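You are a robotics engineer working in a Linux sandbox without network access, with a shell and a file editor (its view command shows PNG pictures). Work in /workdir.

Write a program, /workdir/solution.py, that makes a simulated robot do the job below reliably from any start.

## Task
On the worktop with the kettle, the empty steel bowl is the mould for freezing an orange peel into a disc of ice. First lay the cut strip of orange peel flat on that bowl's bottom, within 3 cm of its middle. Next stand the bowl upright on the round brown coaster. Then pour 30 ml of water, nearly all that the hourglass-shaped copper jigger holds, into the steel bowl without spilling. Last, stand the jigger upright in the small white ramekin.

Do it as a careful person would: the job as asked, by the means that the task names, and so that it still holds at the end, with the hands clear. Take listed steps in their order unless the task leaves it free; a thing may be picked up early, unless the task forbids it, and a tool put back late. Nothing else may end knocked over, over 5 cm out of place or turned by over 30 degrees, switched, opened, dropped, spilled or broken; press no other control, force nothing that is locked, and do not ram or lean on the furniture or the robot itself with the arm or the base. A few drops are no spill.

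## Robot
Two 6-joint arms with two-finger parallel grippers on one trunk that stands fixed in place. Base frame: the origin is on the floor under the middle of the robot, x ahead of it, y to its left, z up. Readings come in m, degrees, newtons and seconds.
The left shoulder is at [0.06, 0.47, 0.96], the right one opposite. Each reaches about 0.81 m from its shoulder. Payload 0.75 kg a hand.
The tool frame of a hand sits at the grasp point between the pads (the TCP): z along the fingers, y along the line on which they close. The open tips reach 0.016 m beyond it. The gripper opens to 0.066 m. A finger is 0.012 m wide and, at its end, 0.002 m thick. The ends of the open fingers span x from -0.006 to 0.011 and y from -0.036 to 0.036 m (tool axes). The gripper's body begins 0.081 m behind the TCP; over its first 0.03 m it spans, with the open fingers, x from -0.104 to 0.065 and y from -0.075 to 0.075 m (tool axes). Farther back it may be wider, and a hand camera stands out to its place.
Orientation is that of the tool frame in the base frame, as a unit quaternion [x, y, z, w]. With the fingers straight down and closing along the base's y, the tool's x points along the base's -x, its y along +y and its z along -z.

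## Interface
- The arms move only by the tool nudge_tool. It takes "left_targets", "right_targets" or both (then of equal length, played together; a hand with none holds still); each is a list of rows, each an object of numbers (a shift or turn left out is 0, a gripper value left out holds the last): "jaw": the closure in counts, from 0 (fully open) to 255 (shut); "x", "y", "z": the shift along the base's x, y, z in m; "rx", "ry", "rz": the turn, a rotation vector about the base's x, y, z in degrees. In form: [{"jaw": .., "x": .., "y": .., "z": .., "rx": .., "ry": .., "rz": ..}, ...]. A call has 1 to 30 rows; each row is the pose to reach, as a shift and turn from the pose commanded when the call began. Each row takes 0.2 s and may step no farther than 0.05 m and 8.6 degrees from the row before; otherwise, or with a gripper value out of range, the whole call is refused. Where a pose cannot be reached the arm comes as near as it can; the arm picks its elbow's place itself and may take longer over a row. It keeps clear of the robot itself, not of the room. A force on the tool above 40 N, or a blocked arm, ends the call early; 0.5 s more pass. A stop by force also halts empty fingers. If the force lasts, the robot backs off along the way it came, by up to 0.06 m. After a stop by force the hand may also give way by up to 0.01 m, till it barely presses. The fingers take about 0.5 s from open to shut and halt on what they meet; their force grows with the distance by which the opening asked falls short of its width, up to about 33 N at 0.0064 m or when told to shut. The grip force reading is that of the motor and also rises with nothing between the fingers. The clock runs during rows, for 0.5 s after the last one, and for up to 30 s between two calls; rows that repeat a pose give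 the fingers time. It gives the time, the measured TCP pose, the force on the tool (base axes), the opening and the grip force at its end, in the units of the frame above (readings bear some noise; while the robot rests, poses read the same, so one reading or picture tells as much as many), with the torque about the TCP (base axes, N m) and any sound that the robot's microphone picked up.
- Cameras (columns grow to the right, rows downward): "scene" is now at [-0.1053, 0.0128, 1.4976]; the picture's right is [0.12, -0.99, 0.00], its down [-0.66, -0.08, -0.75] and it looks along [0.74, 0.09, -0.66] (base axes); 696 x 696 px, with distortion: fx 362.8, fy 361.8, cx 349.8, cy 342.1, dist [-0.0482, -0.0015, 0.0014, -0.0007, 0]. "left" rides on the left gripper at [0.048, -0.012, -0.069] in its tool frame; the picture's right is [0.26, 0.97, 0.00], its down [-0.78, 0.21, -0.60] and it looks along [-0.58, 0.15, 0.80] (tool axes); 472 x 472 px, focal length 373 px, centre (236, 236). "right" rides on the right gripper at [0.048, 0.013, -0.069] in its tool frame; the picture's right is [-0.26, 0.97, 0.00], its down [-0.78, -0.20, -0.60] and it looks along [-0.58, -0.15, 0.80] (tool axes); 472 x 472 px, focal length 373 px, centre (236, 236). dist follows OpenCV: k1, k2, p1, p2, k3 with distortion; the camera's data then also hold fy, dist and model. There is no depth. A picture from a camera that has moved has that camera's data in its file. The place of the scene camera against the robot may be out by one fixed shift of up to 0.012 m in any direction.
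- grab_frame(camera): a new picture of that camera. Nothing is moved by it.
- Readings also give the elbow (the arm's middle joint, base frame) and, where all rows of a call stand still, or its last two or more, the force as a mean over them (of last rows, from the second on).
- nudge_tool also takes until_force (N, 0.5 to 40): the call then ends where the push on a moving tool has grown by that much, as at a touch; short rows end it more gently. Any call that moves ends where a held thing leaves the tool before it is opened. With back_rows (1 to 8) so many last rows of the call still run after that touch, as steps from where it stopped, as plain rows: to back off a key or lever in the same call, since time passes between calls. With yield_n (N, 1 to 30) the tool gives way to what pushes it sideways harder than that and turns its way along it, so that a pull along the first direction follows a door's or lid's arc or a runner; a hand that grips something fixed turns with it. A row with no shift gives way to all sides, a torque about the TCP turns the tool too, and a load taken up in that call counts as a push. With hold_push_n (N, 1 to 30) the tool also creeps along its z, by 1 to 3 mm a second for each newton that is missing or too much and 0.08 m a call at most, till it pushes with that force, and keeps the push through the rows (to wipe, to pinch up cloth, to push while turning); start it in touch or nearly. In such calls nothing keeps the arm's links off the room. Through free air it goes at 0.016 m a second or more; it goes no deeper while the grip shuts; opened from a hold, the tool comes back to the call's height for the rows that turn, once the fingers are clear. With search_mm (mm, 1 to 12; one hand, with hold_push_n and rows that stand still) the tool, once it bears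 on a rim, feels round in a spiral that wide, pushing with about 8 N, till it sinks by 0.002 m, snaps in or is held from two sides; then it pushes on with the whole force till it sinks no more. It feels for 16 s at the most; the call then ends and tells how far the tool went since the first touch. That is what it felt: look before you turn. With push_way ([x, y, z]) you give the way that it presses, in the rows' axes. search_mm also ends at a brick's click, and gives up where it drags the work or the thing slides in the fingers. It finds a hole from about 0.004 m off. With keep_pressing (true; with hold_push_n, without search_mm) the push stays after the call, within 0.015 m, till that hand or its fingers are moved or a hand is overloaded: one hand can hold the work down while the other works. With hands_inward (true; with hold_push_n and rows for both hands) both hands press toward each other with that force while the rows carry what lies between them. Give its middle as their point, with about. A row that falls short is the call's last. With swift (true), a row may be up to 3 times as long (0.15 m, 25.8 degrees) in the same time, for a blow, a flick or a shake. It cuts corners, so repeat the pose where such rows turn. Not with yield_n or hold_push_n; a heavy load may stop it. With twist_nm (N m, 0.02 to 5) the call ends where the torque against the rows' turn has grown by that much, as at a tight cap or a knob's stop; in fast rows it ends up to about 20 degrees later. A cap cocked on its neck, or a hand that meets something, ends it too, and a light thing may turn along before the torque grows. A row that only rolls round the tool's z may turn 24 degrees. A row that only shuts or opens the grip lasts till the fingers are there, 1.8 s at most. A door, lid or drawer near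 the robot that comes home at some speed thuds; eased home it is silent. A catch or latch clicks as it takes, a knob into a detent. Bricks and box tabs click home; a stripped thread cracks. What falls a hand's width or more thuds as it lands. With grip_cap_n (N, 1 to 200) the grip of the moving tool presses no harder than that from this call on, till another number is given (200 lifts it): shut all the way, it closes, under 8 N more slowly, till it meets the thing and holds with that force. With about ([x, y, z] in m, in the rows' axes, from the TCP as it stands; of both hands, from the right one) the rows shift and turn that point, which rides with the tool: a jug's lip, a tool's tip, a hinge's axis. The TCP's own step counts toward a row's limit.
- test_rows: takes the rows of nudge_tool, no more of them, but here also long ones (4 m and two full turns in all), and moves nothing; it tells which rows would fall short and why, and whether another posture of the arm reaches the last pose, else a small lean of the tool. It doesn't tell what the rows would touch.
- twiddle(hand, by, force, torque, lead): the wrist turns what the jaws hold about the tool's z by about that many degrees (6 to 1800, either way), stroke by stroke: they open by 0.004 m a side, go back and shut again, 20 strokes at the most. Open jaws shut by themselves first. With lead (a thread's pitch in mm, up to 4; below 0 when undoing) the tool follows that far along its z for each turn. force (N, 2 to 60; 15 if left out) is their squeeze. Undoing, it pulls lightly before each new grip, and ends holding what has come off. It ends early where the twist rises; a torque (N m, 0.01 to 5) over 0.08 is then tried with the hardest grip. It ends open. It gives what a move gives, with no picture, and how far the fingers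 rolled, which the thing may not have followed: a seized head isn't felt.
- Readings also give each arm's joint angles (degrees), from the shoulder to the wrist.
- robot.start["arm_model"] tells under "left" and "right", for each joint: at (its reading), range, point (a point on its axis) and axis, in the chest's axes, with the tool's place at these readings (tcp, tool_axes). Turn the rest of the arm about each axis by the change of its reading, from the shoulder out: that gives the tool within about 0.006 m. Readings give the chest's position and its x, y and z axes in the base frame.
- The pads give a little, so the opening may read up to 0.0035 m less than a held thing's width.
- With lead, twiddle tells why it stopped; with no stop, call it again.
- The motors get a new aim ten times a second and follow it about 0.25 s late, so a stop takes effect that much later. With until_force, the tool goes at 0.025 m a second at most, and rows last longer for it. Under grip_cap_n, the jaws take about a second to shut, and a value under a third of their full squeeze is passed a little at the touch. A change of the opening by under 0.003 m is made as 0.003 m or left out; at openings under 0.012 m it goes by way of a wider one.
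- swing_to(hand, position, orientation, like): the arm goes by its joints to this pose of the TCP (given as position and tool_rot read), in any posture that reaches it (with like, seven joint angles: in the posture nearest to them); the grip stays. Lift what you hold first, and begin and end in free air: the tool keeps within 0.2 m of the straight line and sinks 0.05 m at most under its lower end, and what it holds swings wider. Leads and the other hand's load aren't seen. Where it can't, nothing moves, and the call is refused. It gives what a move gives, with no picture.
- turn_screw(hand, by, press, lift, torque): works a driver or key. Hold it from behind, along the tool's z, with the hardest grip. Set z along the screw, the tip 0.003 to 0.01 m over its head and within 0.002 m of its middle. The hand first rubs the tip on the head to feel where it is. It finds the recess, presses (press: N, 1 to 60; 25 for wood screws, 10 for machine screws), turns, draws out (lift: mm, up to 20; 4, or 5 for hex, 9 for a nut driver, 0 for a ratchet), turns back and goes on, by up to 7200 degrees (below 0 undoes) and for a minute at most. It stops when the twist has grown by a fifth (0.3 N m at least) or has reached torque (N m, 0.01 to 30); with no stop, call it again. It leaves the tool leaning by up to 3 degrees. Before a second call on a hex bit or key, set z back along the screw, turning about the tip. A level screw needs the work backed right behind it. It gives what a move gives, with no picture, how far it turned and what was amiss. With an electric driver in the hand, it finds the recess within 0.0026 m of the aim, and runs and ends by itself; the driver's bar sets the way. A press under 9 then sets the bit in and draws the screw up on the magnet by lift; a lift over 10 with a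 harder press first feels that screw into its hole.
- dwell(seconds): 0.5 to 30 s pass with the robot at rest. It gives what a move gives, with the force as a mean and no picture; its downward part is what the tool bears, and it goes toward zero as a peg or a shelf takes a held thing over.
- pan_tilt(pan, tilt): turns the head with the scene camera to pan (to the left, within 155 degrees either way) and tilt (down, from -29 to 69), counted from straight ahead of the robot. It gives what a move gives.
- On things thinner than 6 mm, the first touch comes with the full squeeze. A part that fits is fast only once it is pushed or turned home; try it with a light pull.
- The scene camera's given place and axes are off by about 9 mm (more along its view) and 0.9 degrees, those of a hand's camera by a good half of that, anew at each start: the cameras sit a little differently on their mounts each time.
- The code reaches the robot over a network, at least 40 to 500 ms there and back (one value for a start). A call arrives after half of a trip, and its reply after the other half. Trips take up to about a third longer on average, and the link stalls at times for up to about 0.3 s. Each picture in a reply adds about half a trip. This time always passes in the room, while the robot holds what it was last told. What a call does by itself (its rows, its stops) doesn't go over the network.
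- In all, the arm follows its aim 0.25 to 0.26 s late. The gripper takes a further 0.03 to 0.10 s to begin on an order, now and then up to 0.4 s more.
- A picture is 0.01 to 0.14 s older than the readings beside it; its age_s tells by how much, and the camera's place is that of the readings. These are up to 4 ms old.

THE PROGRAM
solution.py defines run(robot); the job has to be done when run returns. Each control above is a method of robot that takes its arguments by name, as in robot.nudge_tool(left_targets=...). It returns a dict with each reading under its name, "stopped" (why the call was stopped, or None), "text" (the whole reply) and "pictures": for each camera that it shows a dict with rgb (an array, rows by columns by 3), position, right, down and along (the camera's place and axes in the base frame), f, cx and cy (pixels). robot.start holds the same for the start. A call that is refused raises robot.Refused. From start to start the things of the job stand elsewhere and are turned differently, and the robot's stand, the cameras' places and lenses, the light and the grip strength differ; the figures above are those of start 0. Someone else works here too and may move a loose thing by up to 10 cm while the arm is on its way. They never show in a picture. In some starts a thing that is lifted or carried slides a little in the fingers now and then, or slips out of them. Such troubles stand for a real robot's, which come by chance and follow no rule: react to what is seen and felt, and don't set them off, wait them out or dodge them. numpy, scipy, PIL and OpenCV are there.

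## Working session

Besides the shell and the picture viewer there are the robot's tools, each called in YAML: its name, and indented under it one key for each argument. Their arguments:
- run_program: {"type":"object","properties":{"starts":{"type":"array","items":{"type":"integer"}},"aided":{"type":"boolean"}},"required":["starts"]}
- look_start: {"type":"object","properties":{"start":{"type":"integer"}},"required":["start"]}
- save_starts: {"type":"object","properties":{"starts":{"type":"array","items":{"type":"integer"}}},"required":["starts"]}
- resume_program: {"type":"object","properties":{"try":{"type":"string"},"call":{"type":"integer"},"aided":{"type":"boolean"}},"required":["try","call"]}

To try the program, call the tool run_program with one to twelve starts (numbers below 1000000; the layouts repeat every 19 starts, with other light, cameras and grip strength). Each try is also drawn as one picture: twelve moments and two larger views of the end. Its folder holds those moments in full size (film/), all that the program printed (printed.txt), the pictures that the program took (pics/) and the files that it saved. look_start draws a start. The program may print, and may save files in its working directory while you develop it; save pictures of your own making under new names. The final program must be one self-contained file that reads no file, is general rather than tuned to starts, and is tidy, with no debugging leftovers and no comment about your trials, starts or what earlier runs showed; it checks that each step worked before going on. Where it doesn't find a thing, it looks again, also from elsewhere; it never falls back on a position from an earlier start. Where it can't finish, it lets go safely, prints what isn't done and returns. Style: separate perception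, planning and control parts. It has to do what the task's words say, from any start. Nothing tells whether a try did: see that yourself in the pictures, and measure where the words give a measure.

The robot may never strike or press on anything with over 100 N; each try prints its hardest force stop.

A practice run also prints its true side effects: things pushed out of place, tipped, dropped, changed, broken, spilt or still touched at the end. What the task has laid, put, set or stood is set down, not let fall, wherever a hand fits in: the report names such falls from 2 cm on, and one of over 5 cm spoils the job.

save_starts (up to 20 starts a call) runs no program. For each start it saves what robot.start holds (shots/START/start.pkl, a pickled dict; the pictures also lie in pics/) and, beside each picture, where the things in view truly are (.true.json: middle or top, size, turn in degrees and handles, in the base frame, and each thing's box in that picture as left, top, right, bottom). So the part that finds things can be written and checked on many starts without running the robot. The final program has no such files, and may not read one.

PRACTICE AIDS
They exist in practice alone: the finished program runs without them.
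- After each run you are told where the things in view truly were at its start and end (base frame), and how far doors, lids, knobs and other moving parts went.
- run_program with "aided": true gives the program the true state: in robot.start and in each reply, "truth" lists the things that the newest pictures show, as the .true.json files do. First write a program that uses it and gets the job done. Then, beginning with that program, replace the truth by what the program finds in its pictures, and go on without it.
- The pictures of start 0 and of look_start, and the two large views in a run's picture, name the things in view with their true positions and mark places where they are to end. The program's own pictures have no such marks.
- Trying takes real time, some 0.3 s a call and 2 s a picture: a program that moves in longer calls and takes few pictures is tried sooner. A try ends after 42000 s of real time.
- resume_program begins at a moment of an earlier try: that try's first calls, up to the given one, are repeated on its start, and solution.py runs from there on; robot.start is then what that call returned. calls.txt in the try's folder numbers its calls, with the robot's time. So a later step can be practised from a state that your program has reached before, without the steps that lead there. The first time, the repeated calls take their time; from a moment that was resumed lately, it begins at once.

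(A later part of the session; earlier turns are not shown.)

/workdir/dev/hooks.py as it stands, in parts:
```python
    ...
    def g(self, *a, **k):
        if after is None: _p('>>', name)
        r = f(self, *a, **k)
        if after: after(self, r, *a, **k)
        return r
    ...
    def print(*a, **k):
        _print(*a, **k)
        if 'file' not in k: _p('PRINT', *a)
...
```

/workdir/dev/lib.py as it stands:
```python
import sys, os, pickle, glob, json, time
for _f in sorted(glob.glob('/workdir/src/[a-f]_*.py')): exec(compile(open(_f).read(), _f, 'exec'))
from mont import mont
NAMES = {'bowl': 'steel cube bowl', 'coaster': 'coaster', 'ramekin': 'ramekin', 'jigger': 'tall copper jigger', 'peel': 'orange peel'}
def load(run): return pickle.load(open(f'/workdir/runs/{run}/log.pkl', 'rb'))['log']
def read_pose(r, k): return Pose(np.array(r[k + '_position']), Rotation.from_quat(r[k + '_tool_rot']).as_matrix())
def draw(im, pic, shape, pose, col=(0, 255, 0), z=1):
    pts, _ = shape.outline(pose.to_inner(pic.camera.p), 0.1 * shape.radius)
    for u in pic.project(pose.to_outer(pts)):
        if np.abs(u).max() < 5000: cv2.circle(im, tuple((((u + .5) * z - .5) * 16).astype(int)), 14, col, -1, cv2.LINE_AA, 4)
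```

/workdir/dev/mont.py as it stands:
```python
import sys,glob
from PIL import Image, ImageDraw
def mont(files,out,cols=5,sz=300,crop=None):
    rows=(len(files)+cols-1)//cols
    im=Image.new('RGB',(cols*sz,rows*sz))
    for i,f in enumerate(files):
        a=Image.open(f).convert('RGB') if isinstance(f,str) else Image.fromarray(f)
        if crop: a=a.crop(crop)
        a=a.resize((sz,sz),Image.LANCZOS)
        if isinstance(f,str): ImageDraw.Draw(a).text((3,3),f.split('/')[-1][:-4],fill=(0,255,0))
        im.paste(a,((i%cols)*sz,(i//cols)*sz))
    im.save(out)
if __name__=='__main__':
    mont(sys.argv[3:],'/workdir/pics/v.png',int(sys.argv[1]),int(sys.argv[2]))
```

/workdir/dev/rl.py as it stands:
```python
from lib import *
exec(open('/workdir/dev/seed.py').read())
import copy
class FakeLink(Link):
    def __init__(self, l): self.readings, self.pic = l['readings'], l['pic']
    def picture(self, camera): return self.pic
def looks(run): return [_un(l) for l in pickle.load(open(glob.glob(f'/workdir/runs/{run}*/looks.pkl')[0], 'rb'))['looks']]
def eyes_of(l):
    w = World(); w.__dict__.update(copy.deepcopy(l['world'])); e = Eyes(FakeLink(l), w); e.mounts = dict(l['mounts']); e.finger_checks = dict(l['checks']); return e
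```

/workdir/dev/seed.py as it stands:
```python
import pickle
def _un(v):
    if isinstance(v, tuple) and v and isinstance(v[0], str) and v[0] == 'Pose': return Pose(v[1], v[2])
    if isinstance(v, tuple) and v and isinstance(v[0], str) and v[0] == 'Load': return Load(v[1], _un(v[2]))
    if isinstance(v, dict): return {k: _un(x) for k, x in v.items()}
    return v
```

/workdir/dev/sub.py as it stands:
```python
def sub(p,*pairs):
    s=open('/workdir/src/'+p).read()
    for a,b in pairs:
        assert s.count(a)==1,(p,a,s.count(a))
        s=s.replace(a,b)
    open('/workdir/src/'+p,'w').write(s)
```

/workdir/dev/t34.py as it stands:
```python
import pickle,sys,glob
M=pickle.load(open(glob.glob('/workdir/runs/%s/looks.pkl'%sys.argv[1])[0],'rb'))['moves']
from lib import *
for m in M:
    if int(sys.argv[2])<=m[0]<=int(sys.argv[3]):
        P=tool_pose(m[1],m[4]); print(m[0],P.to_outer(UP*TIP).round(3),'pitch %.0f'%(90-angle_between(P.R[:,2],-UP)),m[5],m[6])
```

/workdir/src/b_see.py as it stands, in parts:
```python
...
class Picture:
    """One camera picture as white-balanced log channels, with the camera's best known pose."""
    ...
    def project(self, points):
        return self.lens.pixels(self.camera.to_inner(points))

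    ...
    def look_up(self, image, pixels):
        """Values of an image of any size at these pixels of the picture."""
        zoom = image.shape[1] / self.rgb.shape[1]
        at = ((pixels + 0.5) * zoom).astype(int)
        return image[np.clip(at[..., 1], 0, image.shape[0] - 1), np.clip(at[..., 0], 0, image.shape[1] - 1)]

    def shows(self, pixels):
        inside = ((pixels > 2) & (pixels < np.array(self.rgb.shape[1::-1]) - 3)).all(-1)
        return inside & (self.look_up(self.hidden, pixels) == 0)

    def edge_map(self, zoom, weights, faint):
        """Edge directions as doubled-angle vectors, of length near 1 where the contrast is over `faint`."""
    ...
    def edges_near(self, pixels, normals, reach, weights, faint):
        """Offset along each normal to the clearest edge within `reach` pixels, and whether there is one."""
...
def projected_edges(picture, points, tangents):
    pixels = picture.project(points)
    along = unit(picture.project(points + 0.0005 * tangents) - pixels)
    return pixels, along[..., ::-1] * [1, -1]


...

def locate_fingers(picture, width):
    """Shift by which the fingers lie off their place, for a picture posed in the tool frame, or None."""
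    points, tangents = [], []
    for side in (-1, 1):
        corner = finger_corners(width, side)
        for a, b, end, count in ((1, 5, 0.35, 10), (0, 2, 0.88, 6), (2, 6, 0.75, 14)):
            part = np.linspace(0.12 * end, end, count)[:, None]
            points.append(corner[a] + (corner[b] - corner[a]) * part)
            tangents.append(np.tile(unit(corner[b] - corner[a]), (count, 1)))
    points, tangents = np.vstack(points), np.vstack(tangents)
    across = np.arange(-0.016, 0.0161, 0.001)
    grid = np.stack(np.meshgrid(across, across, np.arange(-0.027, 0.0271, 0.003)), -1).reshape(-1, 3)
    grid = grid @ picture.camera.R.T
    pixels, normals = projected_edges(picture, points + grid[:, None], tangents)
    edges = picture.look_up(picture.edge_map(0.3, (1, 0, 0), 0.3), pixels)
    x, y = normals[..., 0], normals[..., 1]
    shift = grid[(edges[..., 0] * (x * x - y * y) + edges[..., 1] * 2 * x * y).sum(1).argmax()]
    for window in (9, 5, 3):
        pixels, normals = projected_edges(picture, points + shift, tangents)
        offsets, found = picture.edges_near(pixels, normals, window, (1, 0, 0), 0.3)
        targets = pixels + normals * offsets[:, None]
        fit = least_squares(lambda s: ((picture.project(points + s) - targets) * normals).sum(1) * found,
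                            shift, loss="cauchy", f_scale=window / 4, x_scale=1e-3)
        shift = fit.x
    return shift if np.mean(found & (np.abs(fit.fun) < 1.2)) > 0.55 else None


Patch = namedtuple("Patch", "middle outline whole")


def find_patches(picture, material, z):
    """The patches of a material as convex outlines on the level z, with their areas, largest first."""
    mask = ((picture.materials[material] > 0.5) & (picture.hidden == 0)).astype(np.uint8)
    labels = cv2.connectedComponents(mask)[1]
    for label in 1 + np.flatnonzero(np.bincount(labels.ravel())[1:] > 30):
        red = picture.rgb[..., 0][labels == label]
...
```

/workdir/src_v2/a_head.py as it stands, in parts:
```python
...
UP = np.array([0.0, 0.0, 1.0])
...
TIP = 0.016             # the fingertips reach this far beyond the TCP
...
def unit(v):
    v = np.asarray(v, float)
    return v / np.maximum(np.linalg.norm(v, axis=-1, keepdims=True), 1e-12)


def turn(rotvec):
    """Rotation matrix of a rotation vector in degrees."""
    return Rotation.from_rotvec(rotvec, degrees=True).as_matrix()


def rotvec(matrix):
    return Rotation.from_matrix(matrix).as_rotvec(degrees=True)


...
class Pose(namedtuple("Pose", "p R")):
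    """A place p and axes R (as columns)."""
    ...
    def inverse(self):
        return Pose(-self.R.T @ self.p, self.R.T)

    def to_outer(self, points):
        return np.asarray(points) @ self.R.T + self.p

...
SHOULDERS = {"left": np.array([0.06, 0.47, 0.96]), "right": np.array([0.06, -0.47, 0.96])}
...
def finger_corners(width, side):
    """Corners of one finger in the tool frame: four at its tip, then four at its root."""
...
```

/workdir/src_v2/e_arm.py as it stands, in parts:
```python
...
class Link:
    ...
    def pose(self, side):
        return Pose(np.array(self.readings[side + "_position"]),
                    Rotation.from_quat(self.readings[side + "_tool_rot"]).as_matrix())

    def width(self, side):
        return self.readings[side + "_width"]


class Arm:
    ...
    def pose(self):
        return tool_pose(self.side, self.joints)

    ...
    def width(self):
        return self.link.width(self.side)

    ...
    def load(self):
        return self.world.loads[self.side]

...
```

```bash
cd /workdir && grep "look" runs/048_start623/dev.txt | head -24 | cut -c1-210; echo; grep "look" runs/048_start620/dev.txt | head -11 | cut -c1-210; cd dev; cat > t35.py <<'E'
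from rl import *
import sys
np.set_printoptions(suppress=True,linewidth=200)
for l in looks(sys.argv[1])[:int(sys.argv[2])]:
    w=eyes_of(l).world; S=lambda k:w.state[w.slots[k]]
    print(l['call'],l['camera'],l['checks'],'room',S('room').round(2),'scene',(S('scene camera')*([1000]*3+[1]*3)).round(1),'lcam',(S('left camera')*([1000]*3+[1]*3)).round(1),'lj',S('left joints').round(1))
E
python3 t35.py 048_start623 12
```

```text
[2 1s] look scene ('jigger',) j | jW:0.59/0.96/1.00
[3 1s] look left ()  | d(-8 -1 -2)(0.3 2.4 -4.2) je(-0.2 0.2 0.2 -1.6 1.4 3.3) | 
[6 6s] look right () j | d(-2 -1 3)(0.7 0.4 -1.5) je(-0.2 -0.3 -0.2 0.9 0.2 1.8) | j:0.54/0.91/1.00
[10 12s] look scene ('peel', 'bowl', 'coaster', 'jigger', 'ramekin') p b c j r | bW:0.63/0.96/1.00 cW:0.67/0.99/1.00 jW:0.60/0.95/1.00 rW:0.36/0.75/1.00
[13 20s] look left ('peel', 'bowl', 'coaster') p b c r | d(7 1 0)(0.4 -1.5 0.3) je(0.2 0.6 0.2 -0.4 0.1 3.4) | b:0.20/0.55/0.49 c:0.63/0.99/0.77 r:0.23/0.77/0.38
[16 24s] look left ('peel',) p c r | d(-1 -1 -2)(0.1 0.2 0.2) je(0.1 0.8 0.3 -0.5 -0.0 3.0) | c:0.63/0.98/1.00 r:0.42/0.85/0.63
[20 31s] look scene ('peel',) p c j r | j:0.60/0.96/1.00 c:0.67/0.99/1.00 b:0.10/0.72/0.24 r:0.34/0.71/1.00
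[21 31s] look left ('peel',) p | d(1 2 -1)(-0.0 0.2 -0.1) je(0.2 0.9 0.4 -0.4 0.0 3.4) | 
[23 33s] look left ('peel',) p | d(0 0 -0)(-0.0 0.0 -0.0) je(0.3 0.9 0.4 -0.4 -0.0 3.4) | 
[37 51s] look scene () b c j r | held tilt 39.2 | j:0.61/0.96/1.00 c:0.67/0.99/1.00 b:0.17/0.72/0.24 r:0.35/0.73/1.00
[57 81s] look left ('peel',) c j r | d(-1 -1 0)(-0.3 0.3 -0.2) je(-0.0 1.9 0.6 -0.6 -1.6 3.4) | j:0.41/0.96/0.22 c:0.64/0.98/1.00 r:0.39/0.78/0.74
[58 81s] look scene ('peel',) c j r | j:0.61/0.96/1.00 c:0.68/0.99/1.00 b:- r:0.33/0.71/1.00
[62 87s] look scene ('peel',) p b c j r | j:0.61/0.96/1.00 c:0.68/0.99/1.00 b:0.58/0.96/1.00 r:0.35/0.73/1.00
[67 94s] look left ('peel',) p c r | d(-0 -0 1)(-0.0 -0.1 -0.1) je(-0.2 1.9 0.6 -0.4 -1.5 3.3) | c:0.65/0.98/1.00 r:0.40/0.81/0.89
[68 94s] look scene ('peel',) b c j r | j:0.61/0.96/1.00 c:0.68/0.99/1.00 b:0.36/0.93/0.23 r:0.33/0.71/1.00
[72 101s] look scene ('peel',) p b c j r | j:0.61/0.96/1.00 c:0.68/0.99/1.00 b:0.59/0.96/1.00 r:0.35/0.72/1.00
[75 106s] look left ('peel', 'bowl', 'coaster') p b c r | d(-0 0 -0)(-0.1 0.1 0.4) je(-0.2 1.8 0.7 -0.3 -1.5 2.9) | b:0.27/0.84/0.20 c:0.65/0.99/1.00 r:0.39/0.80/1.00
[78 110s] look left ('peel',) p c r | d(-0 -1 -0)(-0.1 0.0 -0.1) je(-0.3 1.9 0.7 -0.4 -1.6 3.1) | c:0.62/0.98/1.00 r:0.41/0.80/0.77
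[82 116s] look scene ('peel',) p b c j r | j:0.61/0.96/1.00 c:0.68/0.99/1.00 b:0.11/0.70/0.22 r:0.34/0.72/1.00
[83 116s] look left ('peel',) p | d(-0 1 -0)(0.2 0.1 -0.1) je(-0.3 1.9 0.7 -0.3 -1.4 3.1) | 
[86 120s] look left ('peel',) p | d(0 0 -0)(0.0 -0.1 0.0) je(-0.2 1.9 0.7 -0.2 -1.4 3.1) | 
[101 138s] look scene () b c j r | held tilt 34.1 | j:0.61/0.96/1.00 c:0.68/0.99/1.00 b:0.20/0.82/0.21 r:0.34/0.72/1.00
[120 166s] look left ('peel',) c r | d(-0 -0 0)(-0.1 0.0 -0.1) je(-0.4 2.3 0.8 -0.4 -2.1 3.1) | c:0.64/0.98/1.00 r:0.40/0.81/0.84
[121 166s] look scene ('peel',) c j r | j:0.61/0.96/1.00 c:0.68/0.99/1.00 b:- r:0.34/0.72/1.00

[2 1s] look scene ('jigger',) j | jW:0.61/0.97/1.00
[3 1s] look left ()  | d(-1 -7 3)(-2.3 -0.2 -1.3) je(-0.0 -0.2 -0.2 -1.5 -1.4 0.7) | 
[7 7s] look right ()  | d(0 -8 0)(-2.4 0.1 3.0) je(0.2 0.0 0.0 -2.6 -0.0 -3.6) | 
[10 8s] look scene ('peel', 'bowl', 'coaster', 'jigger', 'ramekin') p b c j r | bW:0.62/0.95/1.00 cW:0.60/0.93/1.00 jW:0.61/0.97/1.00 rW:0.38/0.74/1.00
[14 16s] look left ('peel', 'bowl', 'coaster') p b c r | d(0 -1 -0)(-0.1 -0.2 -0.1) je(-0.1 -0.2 -0.1 -1.3 -1.6 1.0) | b:0.38/0.80/0.38 c:0.59/0.94/1.00 r:0.47/0.87/1.00
[17 20s] look left ('peel',) p c r | d(1 0 -1)(0.1 -0.1 0.1) je(-0.0 -0.0 -0.1 -1.2 -1.8 0.9) | c:0.58/0.97/1.00 r:0.44/0.84/0.86
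[21 27s] look scene ('peel',) p b c j r | j:0.62/0.97/1.00 c:0.58/0.92/0.88 r:0.36/0.75/1.00 b:0.22/0.84/0.32
[22 27s] look left ('peel',) p c | d(1 -0 0)(-0.2 -0.1 -0.0) je(0.0 -0.1 -0.1 -1.4 -1.9 1.1) | c:0.48/0.99/0.38
[24 29s] look left ('peel',) p c | d(0 -0 0)(-0.1 -0.0 -0.0) je(0.0 -0.1 -0.1 -1.4 -1.9 1.2) | c:0.49/0.99/0.36
[42 48s] look scene () b c j r | held tilt 39.9 | j:0.62/0.97/1.00 c:0.59/0.93/1.00 r:0.36/0.74/1.00 b:0.42/0.92/0.41
[50 56s] look scene ('peel',) p b c j r | j:0.62/0.97/1.00 c:0.60/0.93/1.00 r:0.38/0.76/1.00 b:0.52/0.93/0.76
2 scene {'left': 0, 'right': 0} room [0.] scene [0. 0. 0. 0. 0. 0.] lcam [0. 0. 0. 0. 0. 0.] lj [0. 0. 0. 0. 0. 0.]
3 left {'left': 0, 'right': 0} room [0.36] scene [ 0.1 -0.  13.4  0.3  0.1  0.5] lcam [0. 0. 0. 0. 0. 0.] lj [0. 0. 0. 0. 0. 0.]
6 right {'left': 0, 'right': 0} room [0.16] scene [ 0.1 -0.1 13.4  0.3  0.1  0.6] lcam [ 0.   0.   0.  -0.   0.1  0.1] lj [-0.2  0.2  0.2 -1.6  1.3  3.2]
10 scene {'left': 0, 'right': 1} room [0.07] scene [-3.4  0.2 12.2  0.3  0.1  0.7] lcam [ 0.   0.   0.  -0.   0.1  0.1] lj [-0.2  0.2  0.2 -1.5  1.3  3.1]
13 left {'left': 0, 'right': 1} room [0.09] scene [-2.2 -0.3 12.   0.3  0.2  0.7] lcam [ 0.   0.   0.  -0.   0.1  0.1] lj [-0.2  0.2  0.2 -1.5  1.3  3.1]
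16 left {'left': 0, 'right': 1} room [-0.47] scene [-10.9  -3.5  10.8   0.3   0.2   1.3] lcam [-4.2  6.8  5.3  0.   0.1  0.1] lj [ 0.2  0.5  0.2 -0.5  0.1  3.4]
20 scene {'left': 0, 'right': 1} room [-0.46] scene [-8.5 -3.4  8.9  0.3  0.2  1.3] lcam [-6.3  6.1  6.8 -0.   0.2  0.1] lj [ 0.1  0.8  0.3 -0.5 -0.   3.1]
21 left {'left': 0, 'right': 1} room [-0.47] scene [-9.1 -4.  10.1  0.3  0.2  1.3] lcam [-6.   6.8  6.9 -0.   0.2  0.1] lj [ 0.1  0.8  0.3 -0.4 -0.1  3.1]
23 left {'left': 0, 'right': 1} room [-0.29] scene [-7.3 -5.1 10.1  0.3  0.2  1.2] lcam [-10.4   6.5   6.    0.    0.1   0.1] lj [ 0.2  0.9  0.4 -0.6 -0.1  3.4]
37 scene {'left': 0, 'right': 1} room [-0.27] scene [-4.8 -4.9 10.5  0.3  0.2  1.1] lcam [-7.9  9.9 -0.1  0.1  0.1  0.1] lj [-0.1  1.9  0.6 -0.2 -1.5  3.2]
57 left {'left': 0, 'right': 1} room [-0.27] scene [-5.4 -5.1 11.6  0.3  0.2  1.2] lcam [-7.9 10.  -0.1  0.1  0.1  0.1] lj [-0.1  1.9  0.6 -0.2 -1.5  3.2]
58 scene {'left': 0, 'right': 1} room [-0.24] scene [-5.3 -4.5 11.1  0.4  0.2  1.1] lcam [-8.2 10.3 -0.3  0.1  0.   0.1] lj [-0.   1.9  0.6 -0.4 -1.5  3.3]
```

```bash
cd /workdir/dev && cat > t36.py <<'E'
from rl import *
import sys
np.set_printoptions(suppress=True,linewidth=200)
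for f in sorted(glob.glob('../runs/04[678]*/looks.pkl')+glob.glob('../runs/03[568]*/looks.pkl')):
    run=f.split('/')[2]; L=looks(run)
    if len(L)<8: continue
    l=L[min(8,len(L)-1)]; w=eyes_of(L[-1]).world; S=lambda k:w.state[w.slots[k]]
    print(run,list(l['checks'].values()),list(L[-1]['checks'].values()),'lcam',(S('left camera')[:3]*1000).round(1),'rcam',(S('right camera')[:3]*1000).round(1))
E
python3 t36.py; cat > t37.py <<'E'
from rl import *
import sys
ims=[]
for l in [l for l in looks(sys.argv[1]) if l['camera']==sys.argv[2]][:4]:
    e=eyes_of(l); side=l['camera']; pic=Picture(l['pic']); pic.camera=e.link.pose(side).inverse()@pic.camera
    im=pic.rgb.copy(); print(pic.camera.p, l['pic']['f'], locate_fingers(pic,e.link.width(side)))
    for s in (-1,1):
        c=finger_corners(e.link.width(side),s)
        for a,b in ((1,5),(0,2),(2,6)):
            cv2.line(im,tuple(pic.project(c[a]).astype(int)),tuple(pic.project(c[a]+(c[b]-c[a])*(1 if b==2 else .6)).astype(int)),(0,255,0),1)
    ims.append(im)
mont(ims,'../pics/v.png',2,472)
E
python3 t37.py 048_start623 left
```

```text
036_start2 [1, 3] [1, 3] lcam [-2.4  4.   1.9] rcam [-1.7  0.9  5.9]
036_start390 [3, 0] [3, 3] lcam [2.3 3.4 0.8] rcam [-3.  -2.2  9.3]
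036_start392 [3, 1] [3, 3] lcam [-1.6 -2.1 -7.7] rcam [ 0.2 -2.8 -5. ]
036_start398 [2, 1] [3, 3] lcam [-5.   3.4 14.8] rcam [ 1.   6.5 -5.8]
036_start8 [1, 0] [1, 1] lcam [ 1.5 -0.5 -1.4] rcam [-6.3  4.4  8.6]
038_start401 [3, 1] [3, 2] lcam [-1.1 -0.3  2. ] rcam [ 0.8 -4.5  9.2]
038_start402 [3, 1] [3, 3] lcam [ 3.2  0.  -4. ] rcam [-7.  -0.2 -1. ]
038_start404 [3, 1] [3, 3] lcam [ 6.2 -2.6 -3. ] rcam [1.6 0.5 2.8]
038_start405 [0, 0] [0, 3] lcam [-2.9  0.8 -1.1] rcam [ 5.5 -3.5 -1.9]
038_start406 [3, 1] [3, 3] lcam [ 1.4  1.  -1.1] rcam [-3.6  2.6 -3.9]
038_start407 [3, 0] [3, 1] lcam [ 3.1 -3.  -3.2] rcam [ 2.6  0.  -0.1]
046_start570 [3, 1] [3, 1] lcam [1.9 1.4 0.8] rcam [-0.9 -2.6 -2.3]
046_start572 [3, 1] [3, 1] lcam [-1.2  1.1 -0. ] rcam [ 2.9  3.1 -1.2]
046_start573 [3, 1] [3, 1] lcam [  6.4  -1.  -10.7] rcam [2.1 5.1 1.9]
046_start576 [3, 1] [3, 1] lcam [ 4.4 -1.5 -9.1] rcam [ 1.4  8.7 -6.7]
046_start577 [3, 1] [3, 1] lcam [-1.4  0.8  0.6] rcam [ 0.3 -1.8 -6.7]
046_start579 [3, 0] [3, 0] lcam [ 0.7  0.4 -3.2] rcam [0. 0. 0.]
046_start582 [3, 0] [3, 0] lcam [-0.3  5.5  0.7] rcam [0. 0. 0.]
046_start583 [0, 1] [0, 1] lcam [-11.2  -3.4  11.4] rcam [-5.   2.8 -1. ]
046_start584 [0, 1] [0, 1] lcam [-1.5  0.4 -1.5] rcam [-2.9 -0.9 -2. ]
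046_start586 [3, 1] [3, 1] lcam [-2.5 -1.8 -0. ] rcam [-2.1 -0.2  0.8]
046_start587 [3, 1] [3, 1] lcam [ 0.6 -0.1 -0.4] rcam [ 3.9  2.5 -4.3]
046_start588 [3, 1] [3, 1] lcam [-3.8  3.4  3.7] rcam [ 4.2 -4.1  0.7]
047_start608 [3, 0] [3, 2] lcam [ 0.1  3.3 -4.4] rcam [-4.3 -1.1  9.7]
047_start609 [3, 0] [3, 0] lcam [2.3 4.4 4.1] rcam [0. 0. 0.]
047_start610 [3, 1] [3, 1] lcam [ 0.5 -4.5  1.7] rcam [ 4.7 -1.7 -1.9]
047_start611 [3, 1] [3, 3] lcam [ 0.7 -1.1 -5.1] rcam [ 0.2  1.5 -3.9]
047_start612 [2, 1] [3, 1] lcam [-1.8 -3.3 -0.9] rcam [-6.  -0.5  5.3]
047_start613 [3, 1] [3, 3] lcam [-2.7 -1.8  6.8] rcam [ 1.1 -2.5  1.3]
047_start614 [3, 1] [3, 3] lcam [ 5.9  1.  -5.2] rcam [ 6.2  1.7 -9.6]
047_start615 [3, 1] [3, 3] lcam [-4.8 -1.3 -7.1] rcam [-2.8  0.9  2.7]
047_start616 [3, 0] [3, 3] lcam [-3.2  1.  10.1] rcam [ 4.4 -6.8  4.9]
047_start617 [3, 0] [3, 3] lcam [-1.6 -2.8  3.7] rcam [ 3.6  4.4 -5.1]
047_start622 [3, 0] [3, 2] lcam [-4.6 -3.1 -4.3] rcam [-11.2  -4.2   7.6]
047_start624 [3, 1] [3, 2] lcam [ 3.  -2.9  0.6] rcam [-1.4  5.3 -3.4]
048_start618 [3, 0] [3, 3] lcam [ 1.8 -3.5 -2.6] rcam [-2.  -1.6 -2.9]
048_start619 [3, 0] [3, 3] lcam [-3.4 -3.8 -7.8] rcam [ 1.  -1.5  4.5]
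048_start620 [3, 1] [3, 3] lcam [-8.9  5.  -2.1] rcam [ 2.3 -1.1  1.4]
048_start621 [1, 1] [3, 3] lcam [-2.7  8.4  5.8] rcam [ 1.5 -6.1  5.8]
048_start623 [0, 1] [3, 3] lcam [-9.7  4.1  4.4] rcam [-6.  -4.8  3.7]
048_start625 [3, 1] [3, 3] lcam [-0.2 -0.1 -3.7] rcam [-1.7 -1.8 -4.7]
048_start626 [2, 0] [2, 3] lcam [1.8 6.2 1.6] rcam [-0.6 -5.8 -2.3]
048_start627 [1, 0] [3, 2] lcam [-7.5 -2.5  4.6] rcam [-7.3 -1.2  2.8]
048_start629 [3, 1] [3, 2] lcam [ 0.8 -4.4 -7. ] rcam [-2.5 -7.7  5.3]
048_start630 [3, 1] [3, 3] lcam [-2.6 -2.1  4.9] rcam [-3.3 -5.7 -5.1]
048_start631 [3, 1] [3, 3] lcam [ 4.1  0.9 -6.1] rcam [ 2.5  1.1 -0.2]
048_start634 [3, 1] [3, 2] lcam [ 0.9 -1.7 -3.8] rcam [ 4.6 -0.8 -2. ]
[ 0.0469919  -0.01143994 -0.06911258] 373.3 None
[ 0.04820787 -0.01204693 -0.06907831] 373.3 None
[ 0.04744095 -0.01186393 -0.06871698] 373.3 None
[ 0.04700054 -0.01215875 -0.06960182] 373.3 None
```

View /workdir/pics/v.png

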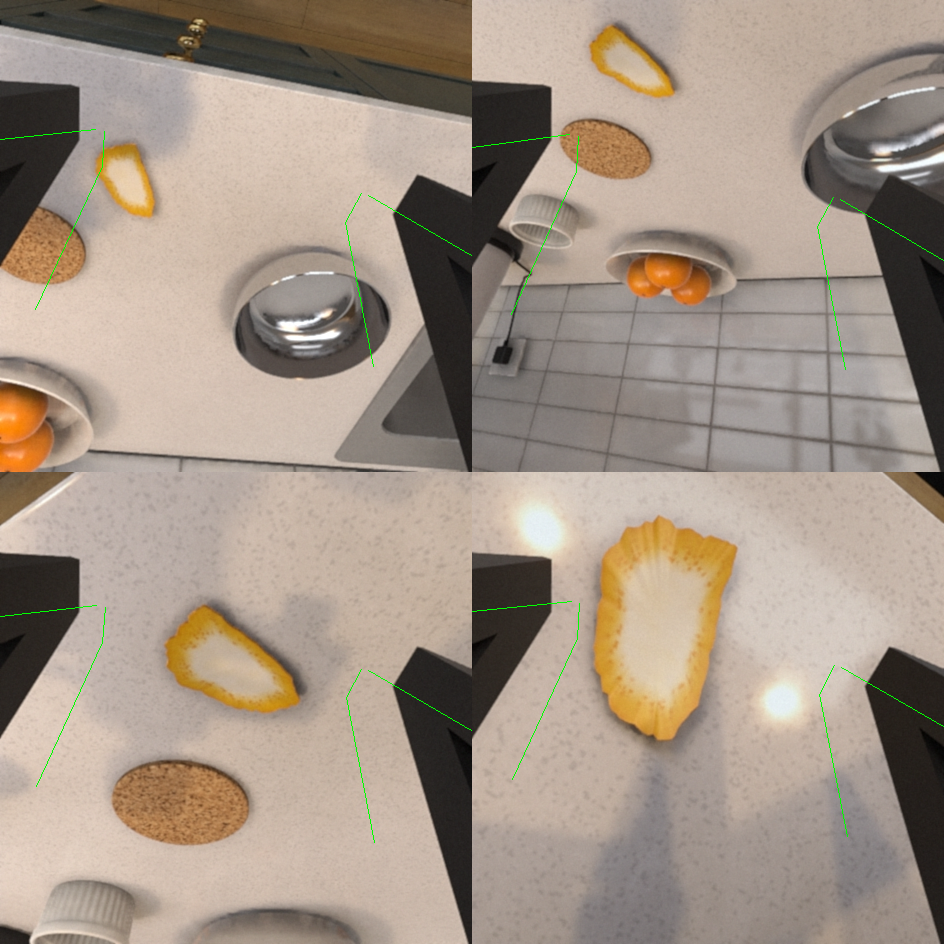

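```bash
cd /workdir/dev && cat > t38.py <<'E'
from rl import *
import sys
D=[]
for f in sorted(glob.glob('../runs/04[678]*/looks.pkl')+glob.glob('../runs/03[568]*/looks.pkl')):
    run=f.split('/')[2]; L=looks(run)
    for side in SHOULDERS:
        S=[l for l in L if l['camera']==side and l['readings'][side+'_width']>0.045 and not l['world']['loads'][side]][:4]
        for l in S:
            e=eyes_of(l); D.append((run,side,l['call'],l['pic'],L[-1]['mounts'].get(side),e.link.width(side)))
D=[(a,b,c,d,(m.p,m.R),w) for a,b,c,d,m,w in D if m]
pickle.dump(D,open('F.pkl','wb')); print(len(D))
E
python3 t38.py; cat > t39.py <<'E'
from rl import *
import sys
np.set_printoptions(suppress=True,linewidth=200)
D=pickle.load(open('F.pkl','rb'))
def lf(picture,width):
    points, tangents = [], []
    for side in (-1, 1):
        corner = finger_corners(width, side)
        for a, b, end, count in ((1, 5, 0.35, 10), (0, 2, 0.88, 6), (2, 6, 0.75, 14)):
            part = np.linspace(0.12 * end, end, count)[:, None]
            points.append(corner[a] + (corner[b] - corner[a]) * part)
            tangents.append(np.tile(unit(corner[b] - corner[a]), (count, 1)))
    points, tangents = np.vstack(points), np.vstack(tangents)
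    across = np.arange(-0.016, 0.0161, 0.001)
    grid = np.stack(np.meshgrid(across, across, np.arange(-0.027, 0.0271, 0.003)), -1).reshape(-1, 3)
    grid = grid @ picture.camera.R.T
    pixels, normals = projected_edges(picture, points + grid[:, None], tangents)
    edges = picture.look_up(picture.edge_map(0.3, (1, 0, 0), 0.3), pixels)
    x, y = normals[..., 0], normals[..., 1]
    shift = g0 = grid[(edges[..., 0] * (x * x - y * y) + edges[..., 1] * 2 * x * y).sum(1).argmax()]
    for window in (9, 5, 3):
        pixels, normals = projected_edges(picture, points + shift, tangents)
        offsets, found = picture.edges_near(pixels, normals, window, (1, 0, 0), 0.3)
        targets = pixels + normals * offsets[:, None]
        fit = least_squares(lambda s: ((picture.project(points + s) - targets) * normals).sum(1) * found,
                            shift, loss="cauchy", f_scale=window / 4, x_scale=1e-3)
        shift = fit.x
    return g0,shift,found,fit.fun,picture.shows(pixels)
n=0
for run,side,call,p,m,w in D:
    if not run[:3] in('048','046','038'): continue
    pic=Picture(p); pic.camera=Pose(*m); g,s,f,r,sh=lf(pic,w); ok=np.mean(f&(np.abs(r)<1.2))
    if ok<=0.55:
        print(run[-3:],side[0],call,(g@m[1]*1000).round(),(s@m[1]*1000).round(1),'%.2f'%ok,''.join(('_' if not c else '.' if not a else str(min(9,int(abs(b)))))+(' ' if i in(9,15,29,39,45) else '') for i,(a,b,c) in enumerate(zip(f,r,sh))))
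E
python3 t39.py
```

```text
328
401 r 124 [ 4.  4. -6.] [ 4.7  5.2 -8.6] 0.53 0000000000 000000 00000000..000_ 000.11____ ...... 331100....____
405 l 3 [-4. -5. -3.] [-4.5 -3.3 -5.6] 0.50 111122.___ ...... ....32100..___ 0..2000000 000000 00000000000000
405 l 12 [-4. -4. -3.] [-4.1 -3.3 -4.4] 0.55 2......___ ...... 211001......__ 0000000001 000000 00000000000000
405 l 17 [-4. -4. -3.] [-4.4 -3.3 -5.5] 0.52 11222..___ ...... ....32100..___ 0000000000 000000 0000000000000.
405 l 19 [-4. -4. -3.] [-4.4 -3.3 -5.4] 0.55 11222..___ ...... ....21001..___ 0000000000 000000 00000000000000
405 r 6 [5. 2. 3.] [4.6 2.3 4.4] 0.52 000000.... 111111 0000000..1112. 00000000__ 000000 0122.....0..._
407 r 6 [ 0.  2. -0.] [0.2 2.3 0.8] 0.45 1......... .22222 0000000011122. 000000000_ 000000 00............
579 r 6 [-3. -5.  6.] [-3.7 -4.7  5.8] 0.53 .....00000 ...... ....0000000000 0000000000 000000 012...........
582 r 6 [-2. -2. -6.] [-1.9 -1.8 -6.2] 0.52 0......00_ 111111 000..000000000 000000000_ 000000 0122........._
583 l 3 [  5.  -2. -15.] [  5.2  -2.6 -13.1] 0.43 00000000__ 000000 0122........._ 11111_____ ...... 221110000112..
583 l 13 [  5.  -2. -15.] [  5.2  -2.6 -13.3] 0.43 000000000_ 000000 012....0....._ ..10._____ ...... 111100000112..
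583 l 16 [  5.  -2. -15.] [  5.2  -2.6 -13.2] 0.45 00000000__ 000000 0112........._ 100.._____ ...... 2211100000112.
583 l 22 [  5.  -2. -15.] [  5.1  -2.7 -13. ] 0.50 000000000_ 000000 0012........._ 10000_____ ...... 22211100000112
584 l 3 [ 0. -3. -0.] [ 0.7 -3.  -0.9] 0.55 3.3.3...._ 000000 0000012....... 0000000000 000000 10.00001111122
618 r 6 [ 1. -4. -0.] [ 1.  -3.9  1.1] 0.52 .....00000 ...... .....000000000 000000000_ 000000 01123.......11
619 r 6 [ 2.  3. -3.] [ 2.   2.8 -3.3] 0.45 0.....0011 222221 1....000000011 00000000__ 000000 0112.2......._
621 l 3 [-8.  0. -9.] [-7.4 -0.3 -7.6] 0.48 0000______ 000000 000123..______ 2222222222 000000 11100000000111
621 l 15 [-8.  0. -9.] [-7.4 -0.4 -7.5] 0.55 0000______ 000000 00112.1.______ ....022222 000000 11111000000011
621 l 19 [-8. -1. -6.] [-7.4 -0.3 -7.6] 0.50 0000______ 000000 001123._______ 2222222111 000000 11100000000111
621 l 25 [-8. -1. -6.] [-7.4 -0.4 -7.6] 0.50 0000______ 000000 001123..______ 2222222221 000000 11110000000011
623 l 3 [  3.  -2. -21.] [  3.4  -1.4 -22.5] 0.43 0000______ 000000 0000112.______ 000_______ 111111 000001122...__
623 l 13 [  3.  -2. -21.] [  3.3  -1.5 -22.2] 0.42 0000______ 000000 00011.2.______ 11._______ 22..11 000000001122__
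623 l 16 [  3.  -2. -21.] [  3.3  -1.4 -22.3] 0.45 0000______ 000000 000112..______ 001_______ 222211 00000001122.__
623 l 21 [  3.  -2. -21.] [  3.3  -1.5 -22.3] 0.45 0000______ 000000 0000122.______ 000_______ 222222 00000001122.__
626 l 3 [-6.  1. -0.] [-5.9  0.8 -0. ] 0.55 000000____ 000000 00123......___ 222222..22 000000 01.10000000011
626 l 13 [-6.  1. -0.] [-6.4  1.4 -1.3] 0.55 000000____ ...... 211000....____ 0000000000 000000 00000000111122
626 l 16 [-6.  1. -0.] [-6.4  1.4 -1.4] 0.55 000000____ ...... 2210001...____ 0000000000 000000 00000000111222
626 r 6 [ 6. -3. -0.] [ 5.6 -3.2  0.2] 0.53 011.....22 111111 00000000001112 00000000__ 000000 001123..1...._
627 l 12 [ 4. -2. -9.] [ 4.4 -2.4 -8.2] 0.52 000000000_ 3.3..3 210001...00.0. ...0000___ 111122 00000000001111
627 r 6 [-1. -4. -6.] [-1.4 -5.1 -3.6] 0.50 1111.....1 ...... 11110.00000000 000000000_ 000000 0112.......00.
627 r 105 [-1. -4. -6.] [-0.8 -3.8 -7.4] 0.52 000000000_ 000000 0000.11122..2. 00000000__ ...... ....332100..__
634 r 220 [2. 2. 3.] [1.4 2.4 3.9] 0.55 001.011111 222222 11000000000112 000000000_ 000000 01112.........
```

```bash
cd /workdir/dev && python3 - <<'E'
from sub import sub
s=open('/workdir/src/b_see.py').read()
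a=s.index('def locate_fingers'); b=s.index('Patch = namedtuple')
new='''def locate_fingers(picture, width):
    """The fingers' true pose in a picture that is posed in the tool frame, or None."""
    points, tangents = [], []
    for side in (-1, 1):
        corner = finger_corners(width, side)
        for a, b, end, count in ((1, 5, 0.35, 10), (0, 2, 0.88, 6), (2, 6, 0.75, 14)):
            part = np.linspace(0.12 * end, end, count)[:, None]
            points.append(corner[a] + (corner[b] - corner[a]) * part)
            tangents.append(np.tile(unit(corner[b] - corner[a]), (count, 1)))
    points, tangents = np.vstack(points), np.vstack(tangents)
    across = np.arange(-0.018, 0.0181, 0.001)
    grid = np.stack(np.meshgrid(across, across, np.arange(-0.03, 0.0301, 0.003)), -1).reshape(-1, 3)
    grid = grid @ picture.camera.R.T
    pixels, normals = projected_edges(picture, points + grid[:, None], tangents)
    edges = picture.look_up(picture.edge_map(0.3, (1, 0, 0), 0.3), pixels) * picture.shows(pixels)[..., None]
    x, y = normals[..., 0], normals[..., 1]
    change = np.append(grid[(edges[..., 0] * (x * x - y * y) + edges[..., 1] * 2 * x * y).sum(1).argmax()], [0, 0, 0])

    def moved(trial):
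        return Pose(trial[:3], turn(trial[3:]))

    def misses(trial):
        return ((picture.project(moved(trial).to_outer(points)) - targets) * normals).sum(1) * (found & shown)

    for window in (10, 7, 5, 3):
        pixels, normals = projected_edges(picture, moved(change).to_outer(points), tangents)
        offsets, found = picture.edges_near(pixels, normals, window, (1, 0, 0), 0.3)
        targets, shown = pixels + normals * offsets[:, None], picture.shows(pixels)
        change = least_squares(lambda trial: np.append(misses(trial), 0.5 * trial[3:]), change, loss="soft_l1",
                               f_scale=window / 4, x_scale=[1e-3] * 3 + [1] * 3).x
    matched = (found & shown & (np.abs(misses(change)) < 1.2)).reshape(2, -1).sum(1)
    return moved(change) if matched.min() > 6 and matched.sum() > 0.6 * shown.sum() else None


'''
open('/workdir/src/b_see.py','w').write(s[:a]+new+s[b:])
E
cat > t40.py <<'E'
from rl import *
import sys, collections
np.set_printoptions(suppress=True,linewidth=200)
D=pickle.load(open('F.pkl','rb')); R=collections.defaultdict(list); t=time.time()
for run,side,call,p,m,w in D:
    pic=Picture(p); pic.camera=Pose(*m); P=locate_fingers(pic,w)
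    if P is None: print('none',run,side,call); continue
    R[run,side].append(np.append(P.p@m[1]*1000,rotvec(P.R)@m[1]))
print(time.time()-t)
for side in SHOULDERS:
    M=np.array([np.mean(v,0) for k,v in R.items() if k[1]==side]); print(side,'mean',M.mean(0).round(2),'sd',M.std(0).round(2),'within',np.sqrt(np.mean([np.var(v,0) for k,v in R.items() if k[1]==side and len(v)>2],0)).round(2))
for k,v in R.items():
    if (np.ptp(v,axis=0)>[1,1,2,1.5,1.5,1]).any(): print(k,np.round(v,1))
E
python3 t40.py
```

```text
none 046_start576 right 6
none 046_start579 right 6
none 047_start609 right 6
none 047_start617 right 6
none 048_start618 right 6
84.67431449890137
left mean [-0.48 -1.19 -0.44 -3.02  1.45 -0.01] sd [2.91 2.92 6.55 0.81 0.69 0.3 ] within [0.06 0.05 0.06 0.27 0.13 0.04]
right mean [ 1.05 -0.85 -0.7  -2.8  -1.36  0.04] sd [3.24 3.06 5.18 0.7  0.65 0.36] within [0.18 0.07 0.08 0.65 0.39 0.05]
('036_start398', 'right') [[-5.6 -1.6  6.3 -1.6 -1.4  0. ]
 [-5.2 -1.9  6.4 -3.4 -2.5 -0. ]
 [-5.3 -1.8  6.3 -3.2 -2.4 -0. ]
 [-5.3 -1.8  6.4 -3.3 -2.4 -0. ]]
('036_start8', 'right') [[-7.4  0.3 -5.9  0.7 -0.  -0.9]
 [-6.2 -0.1 -6.1 -2.7 -2.8 -0.8]
 [-6.2 -0.1 -6.1 -2.7 -2.8 -0.7]
 [-6.2 -0.1 -6.1 -2.7 -2.8 -0.7]]
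('038_start402', 'left') [[-1.1 -0.6  5.9 -3.9  1.4  0.1]
 [-0.5 -0.5  6.1 -1.   0.2  0.1]
 [-1.1 -0.6  5.9 -3.9  1.4  0.1]
 [-1.1 -0.6  5.9 -3.9  1.4  0.1]]
('038_start404', 'right') [[ 0.   2.5 -0.8 -0.5 -0.5  0.4]
 [ 0.8  2.3 -1.2 -3.3 -1.9  0.5]
 [ 0.7  2.3 -1.2 -3.3 -1.7  0.4]
 [ 0.7  2.3 -1.2 -3.3 -1.7  0.4]]
('046_start570', 'left') [[-2.5  1.  -0.2 -3.7  1.3 -0.1]
 [-2.   1.2 -0.1 -1.5  0.3 -0. ]
 [-2.5  1.  -0.2 -3.8  1.2 -0.1]
 [-2.4  0.9 -0.2 -3.7  1.2 -0.1]]
('046_start577', 'left') [[-0.3 -1.6 -0.2 -3.5  1.5  0.5]
 [ 0.  -1.6 -0.1 -2.   0.8  0.5]
 [-0.3 -1.7 -0.1 -3.7  1.5  0.4]
 [-0.3 -1.8 -0.  -3.6  1.4  0.5]]
('047_start611', 'right') [[-1.3 -1.9  3.3 -0.1 -0.5 -0.2]
 [-0.4 -2.2  3.  -3.4 -2.3 -0.1]
 [-0.3 -2.2  2.9 -3.4 -2.2 -0.1]
 [-0.3 -2.2  2.9 -3.4 -2.2 -0.1]]
('047_start624', 'right') [[-6.  -2.3  2.6  0.3 -0.4  0.1]
 [-5.2 -2.9  2.7 -3.  -2.1 -0.1]
 [-5.  -2.5  2.4 -2.8 -2.6  0.2]
 [-5.  -2.6  2.5 -2.8 -2.6  0.3]]
('048_start619', 'right') [[ 1.8  2.6 -2.7  0.2  0.9  0.3]
 [ 2.9  2.4 -3.2 -3.6 -1.1  0.5]
 [ 2.8  2.4 -3.  -3.7 -0.9  0.4]
 [ 2.8  2.4 -3.  -3.7 -0.9  0.4]]
('048_start634', 'right') [[ 1.3  2.1  4.6 -0.1  0.8  0.4]
 [ 2.2  1.9  4.2 -3.7 -1.   0.7]
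 [ 2.2  2.   4.1 -3.7 -0.9  0.6]
 [ 2.2  2.   4.1 -3.6 -0.9  0.6]]
```

```bash
cd /workdir/dev && cat > t41.py <<'E'
from rl import *
import sys, collections
np.set_printoptions(suppress=True,linewidth=200)
D=pickle.load(open('F.pkl','rb'))
G={}; exec(open('../src_v2/a_head.py').read()+open('../src_v2/b_see.py').read(),G)
S=[d for d in D if d[2]>10][::5]
pics=[]
for run,side,call,p,m,w in S:
    pic=Picture(p); pic.camera=Pose(*m); pics.append(pic)
old=[G['locate_fingers'](pic,d[5]) for pic,d in zip(pics,S)]
print('old',(np.mean([o for o in old if o is not None],0)*1000).round(2),len(S))
for dx1,dx2 in ((0,0),(0.004,0.004),(-0.004,-0.004),(0,0.004),(0,-0.004)):
    def finger_corners(width, side):
        inner = side * width / 2
        tip = [(x, inner + side * t, TIP) for x in (0.0075, -0.002) for t in (0, 0.002)]
        root = [(0.0205+dx1, inner, -0.05), (0.0205+dx1, inner + side * 0.0305, -0.05),
                (-0.0164+dx2, inner, -0.05), (-0.0164+dx2, inner + side * 0.0305, -0.05)]
        return np.array(tip + root)
    P=[locate_fingers(pic,d[5]) for pic,d in zip(pics,S)]
    df=np.array([p.to_outer(UP*TIP)-UP*TIP-o for p,o in zip(P,old) if p and o is not None])*1000
    print(dx1,dx2,sum(p is None for p in P),'rot',np.mean([rotvec(p.R) for p in P if p],0).round(2),np.std([rotvec(p.R) for p in P if p],0).round(2),'tip-old',df.mean(0).round(2),df.std(0).round(2),flush=True)
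E
python3 t41.py
```

```text
old [1.28 0.45 0.28] 47
0 0 0 rot [-0.23 -2.44 -0.14] [1.86 0.73 0.99] tip-old [-0.7  -0.06  0.09] [0.3  0.34 0.64]
0.004 0.004 0 rot [-0.23 -2.44 -0.14] [1.86 0.73 0.99] tip-old [-0.7  -0.06  0.09] [0.3  0.34 0.64]
-0.004 -0.004 0 rot [-0.23 -2.44 -0.14] [1.86 0.73 0.99] tip-old [-0.7  -0.06  0.09] [0.3  0.34 0.64]
0 0.004 0 rot [-0.23 -2.44 -0.14] [1.86 0.73 0.99] tip-old [-0.7  -0.06  0.09] [0.3  0.34 0.64]
0 -0.004 0 rot [-0.23 -2.44 -0.14] [1.86 0.73 0.99] tip-old [-0.7  -0.06  0.09] [0.3  0.34 0.64]
```

```bash
cd /workdir/dev && python3 - <<'E'
s=open('t41.py').read()
s=s.replace("for dx1,dx2 in ((0,0),(0.004,0.004),(-0.004,-0.004),(0,0.004),(0,-0.004)):","import lib\nfor dx1,dx2,dy in eval(sys.argv[1]):").replace("(-0.0164+dx2, inner, -0.05)","(-0.0164+dx2, inner+side*dy, -0.05)").replace("    P=[loc","    lib.finger_corners=finger_corners\n    P=[loc")
open('t41.py','w').write(s)
E
python3 t41.py "((0.003,0.003,0),(0,0.004,0),(0,-0.004,0),(0,0,0.002),(0,0,-0.002),(0,0.004,0.002),(0,0.004,-0.002))"
```

```text
old [1.28 0.45 0.28] 47
0.003 0.003 0 rot [-0.25  0.06 -0.15] [1.84 0.68 1.03] tip-old [-0.64 -0.06  0.26] [0.3  0.34 0.64]
0 0.004 0 rot [-0.29  0.93 -0.14] [1.9  0.68 1.03] tip-old [-0.28 -0.06  0.98] [0.3  0.32 0.66]
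0 -0.004 5 rot [-0.58 -5.21 -0.33] [1.92 2.27 1.09] tip-old [-0.83 -0.12 -0.26] [0.53 0.42 0.68]
0 0 0 rot [-0.21  0.76 -0.1 ] [1.37 0.54 0.75] tip-old [-0.24 -0.04  0.87] [0.28 0.29 0.69]
0 0 5 rot [-0.37 -3.35 -0.18] [1.65 2.79 0.89] tip-old [-0.46 -0.11 -0.3 ] [0.55 0.49 0.71]
0 0.004 2 rot [-0.19  4.29 -0.07] [1.2  1.22 0.5 ] tip-old [ 0.15 -0.05  1.2 ] [0.31 0.32 0.91]
0 0.004 0 rot [-0.23 -2.28 -0.12] [2.29 1.05 1.17] tip-old [-0.69 -0.07  0.17] [0.37 0.39 0.61]
```

```bash
cd /workdir/dev && python3 - <<'E'
from sub import sub
sub('b_see.py',('''    """The fingers' true pose in a picture that is posed in the tool frame, or None."""''','''    """Shift by which the fingertips lie off their place, for a picture posed in the tool frame, or None."""'''),
('''        return Pose(trial[:3], turn(trial[3:]))

    def misses(trial):
        return ((picture.project(moved(trial).to_outer(points)) - targets)''','''        return (points - UP * TIP) @ turn(trial[3:]).T + UP * TIP + trial[:3]

    def misses(trial):
        return ((picture.project(moved(trial)) - targets)'''),
('projected_edges(picture, moved(change).to_outer(points), tangents)\n        offsets, found = picture.edges_near(pixels, normals, window, (1, 0, 0), 0.3)','projected_edges(picture, moved(change), tangents)\n        offsets, found = picture.edges_near(pixels, normals, window, (1, 0, 0), 0.3)'),
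('return moved(change) if matched.min()','return change[:3] if matched.min()'))
E
python3 - <<'E'
from mont import mont
from rl import *
import re
d='../runs/048_start620/pics/'
fs=sorted(glob.glob(d+'*_left.png'))
print([f[-12:-9] for f in fs][:60])
E
grep -n "grab" ../runs/048_start620/calls.txt | head -70 | cut -d: -f2 | cut -d' ' -f1 | tr '\n' ' '; python3 t34.py 048_start620 25 36;  python3 t34.py 048_start620 66 76
```

```text
['000', '003', '016', '020', '026', '028', '039', '042', '050', '051', '063', '067', '073', '075', '086', '089', '097', '098', '110', '114', '120', '122', '132', '136', '137', '150', '153', '161', '163', '173', '176', '190', '191', '201', '204', '212', '215', '226', '228', '231', '244', '263', '267', '270', '276', '279', '289', '292', '304', '323', '324', '327', '332', '334', '345', '348', '355', '356', '370', '374']
2 3 7 9 10 14 17 21 22 24 33 36 42 43 44 50 54 58 62 63 65 74 77 83 84 85 91 95 99 103 104 106 115 118 119 125 130 133 139 140 142 151 154 165 166 167 173 177 180 186 187 190 200 202 205 216 217 235 236 239 242 247 248 251 261 264 274 275 293 294 25 [0.39  0.138 0.921] pitch 52 [4.1, -2.3, 5.7] 0.0659
26 [0.39  0.139 0.918] pitch 52 [-3.2, 2.7, 3.5] 0.0659
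27 [0.391 0.14  0.916] pitch 52 [13.2, -7.4, 9.6] 0.0659
28 [0.391 0.14  0.916] pitch 52 [-2.5, 4.3, 7.2] 0.0659
29 [0.391 0.14  0.916] pitch 52 [-2.8, 5.9, 10.6] 0.0659
30 [0.391 0.139 0.916] pitch 52 [-7.1, 9.1, 11.2] 0.0655
31 [0.391 0.139 0.917] pitch 52 [6.2, -4.1, 0.6] 0.0659
32 [0.391 0.14  0.917] pitch 51 [0.4, -1.4, -0.8] 0.0335
34 [0.39  0.141 0.936] pitch 51 [-2.2, 2.2, -8.8] 0.0335
35 [0.392 0.139 0.942] pitch 51 [-2.5, 0.3, -8.7] 0.0335
66 [0.393 0.139 0.923] pitch 52 [4.8, -2.6, 6.3] 0.0659
67 [0.391 0.14  0.92 ] pitch 52 [4.9, -2.0, 6.3] 0.0659
68 [0.39  0.138 0.917] pitch 52 [3.3, -2.0, 6.6] 0.0659
69 [0.39  0.138 0.916] pitch 51 [12.9, -7.8, 12.9] 0.0655
70 [0.39  0.137 0.916] pitch 51 [16.5, -9.1, 15.6] 0.0655
71 [0.39  0.137 0.917] pitch 52 [-19.2, 10.1, 4.2] 0.0659
72 [0.39  0.137 0.917] pitch 52 [15.3, -7.2, 5.1] 0.0659
73 [0.389 0.136 0.916] pitch 52 [11.3, -6.5, 3.1] 0.0338
75 [0.388 0.136 0.934] pitch 52 [-3.6, 1.8, -8.7] 0.0338
76 [0.39  0.137 0.944] pitch 52 [21.7, -13.9, 1.0] 0.0338
```

```bash
cd /workdir/dev && d=../runs/048_start620/pics; python3 mont.py 5 260 $(for n in 028 039 042 050 075 086 089 122 132 136 163 173 176 190 215 228 231 244 267 279; do echo $d/${n}_left.png; done)
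```

```text
(no output)
```

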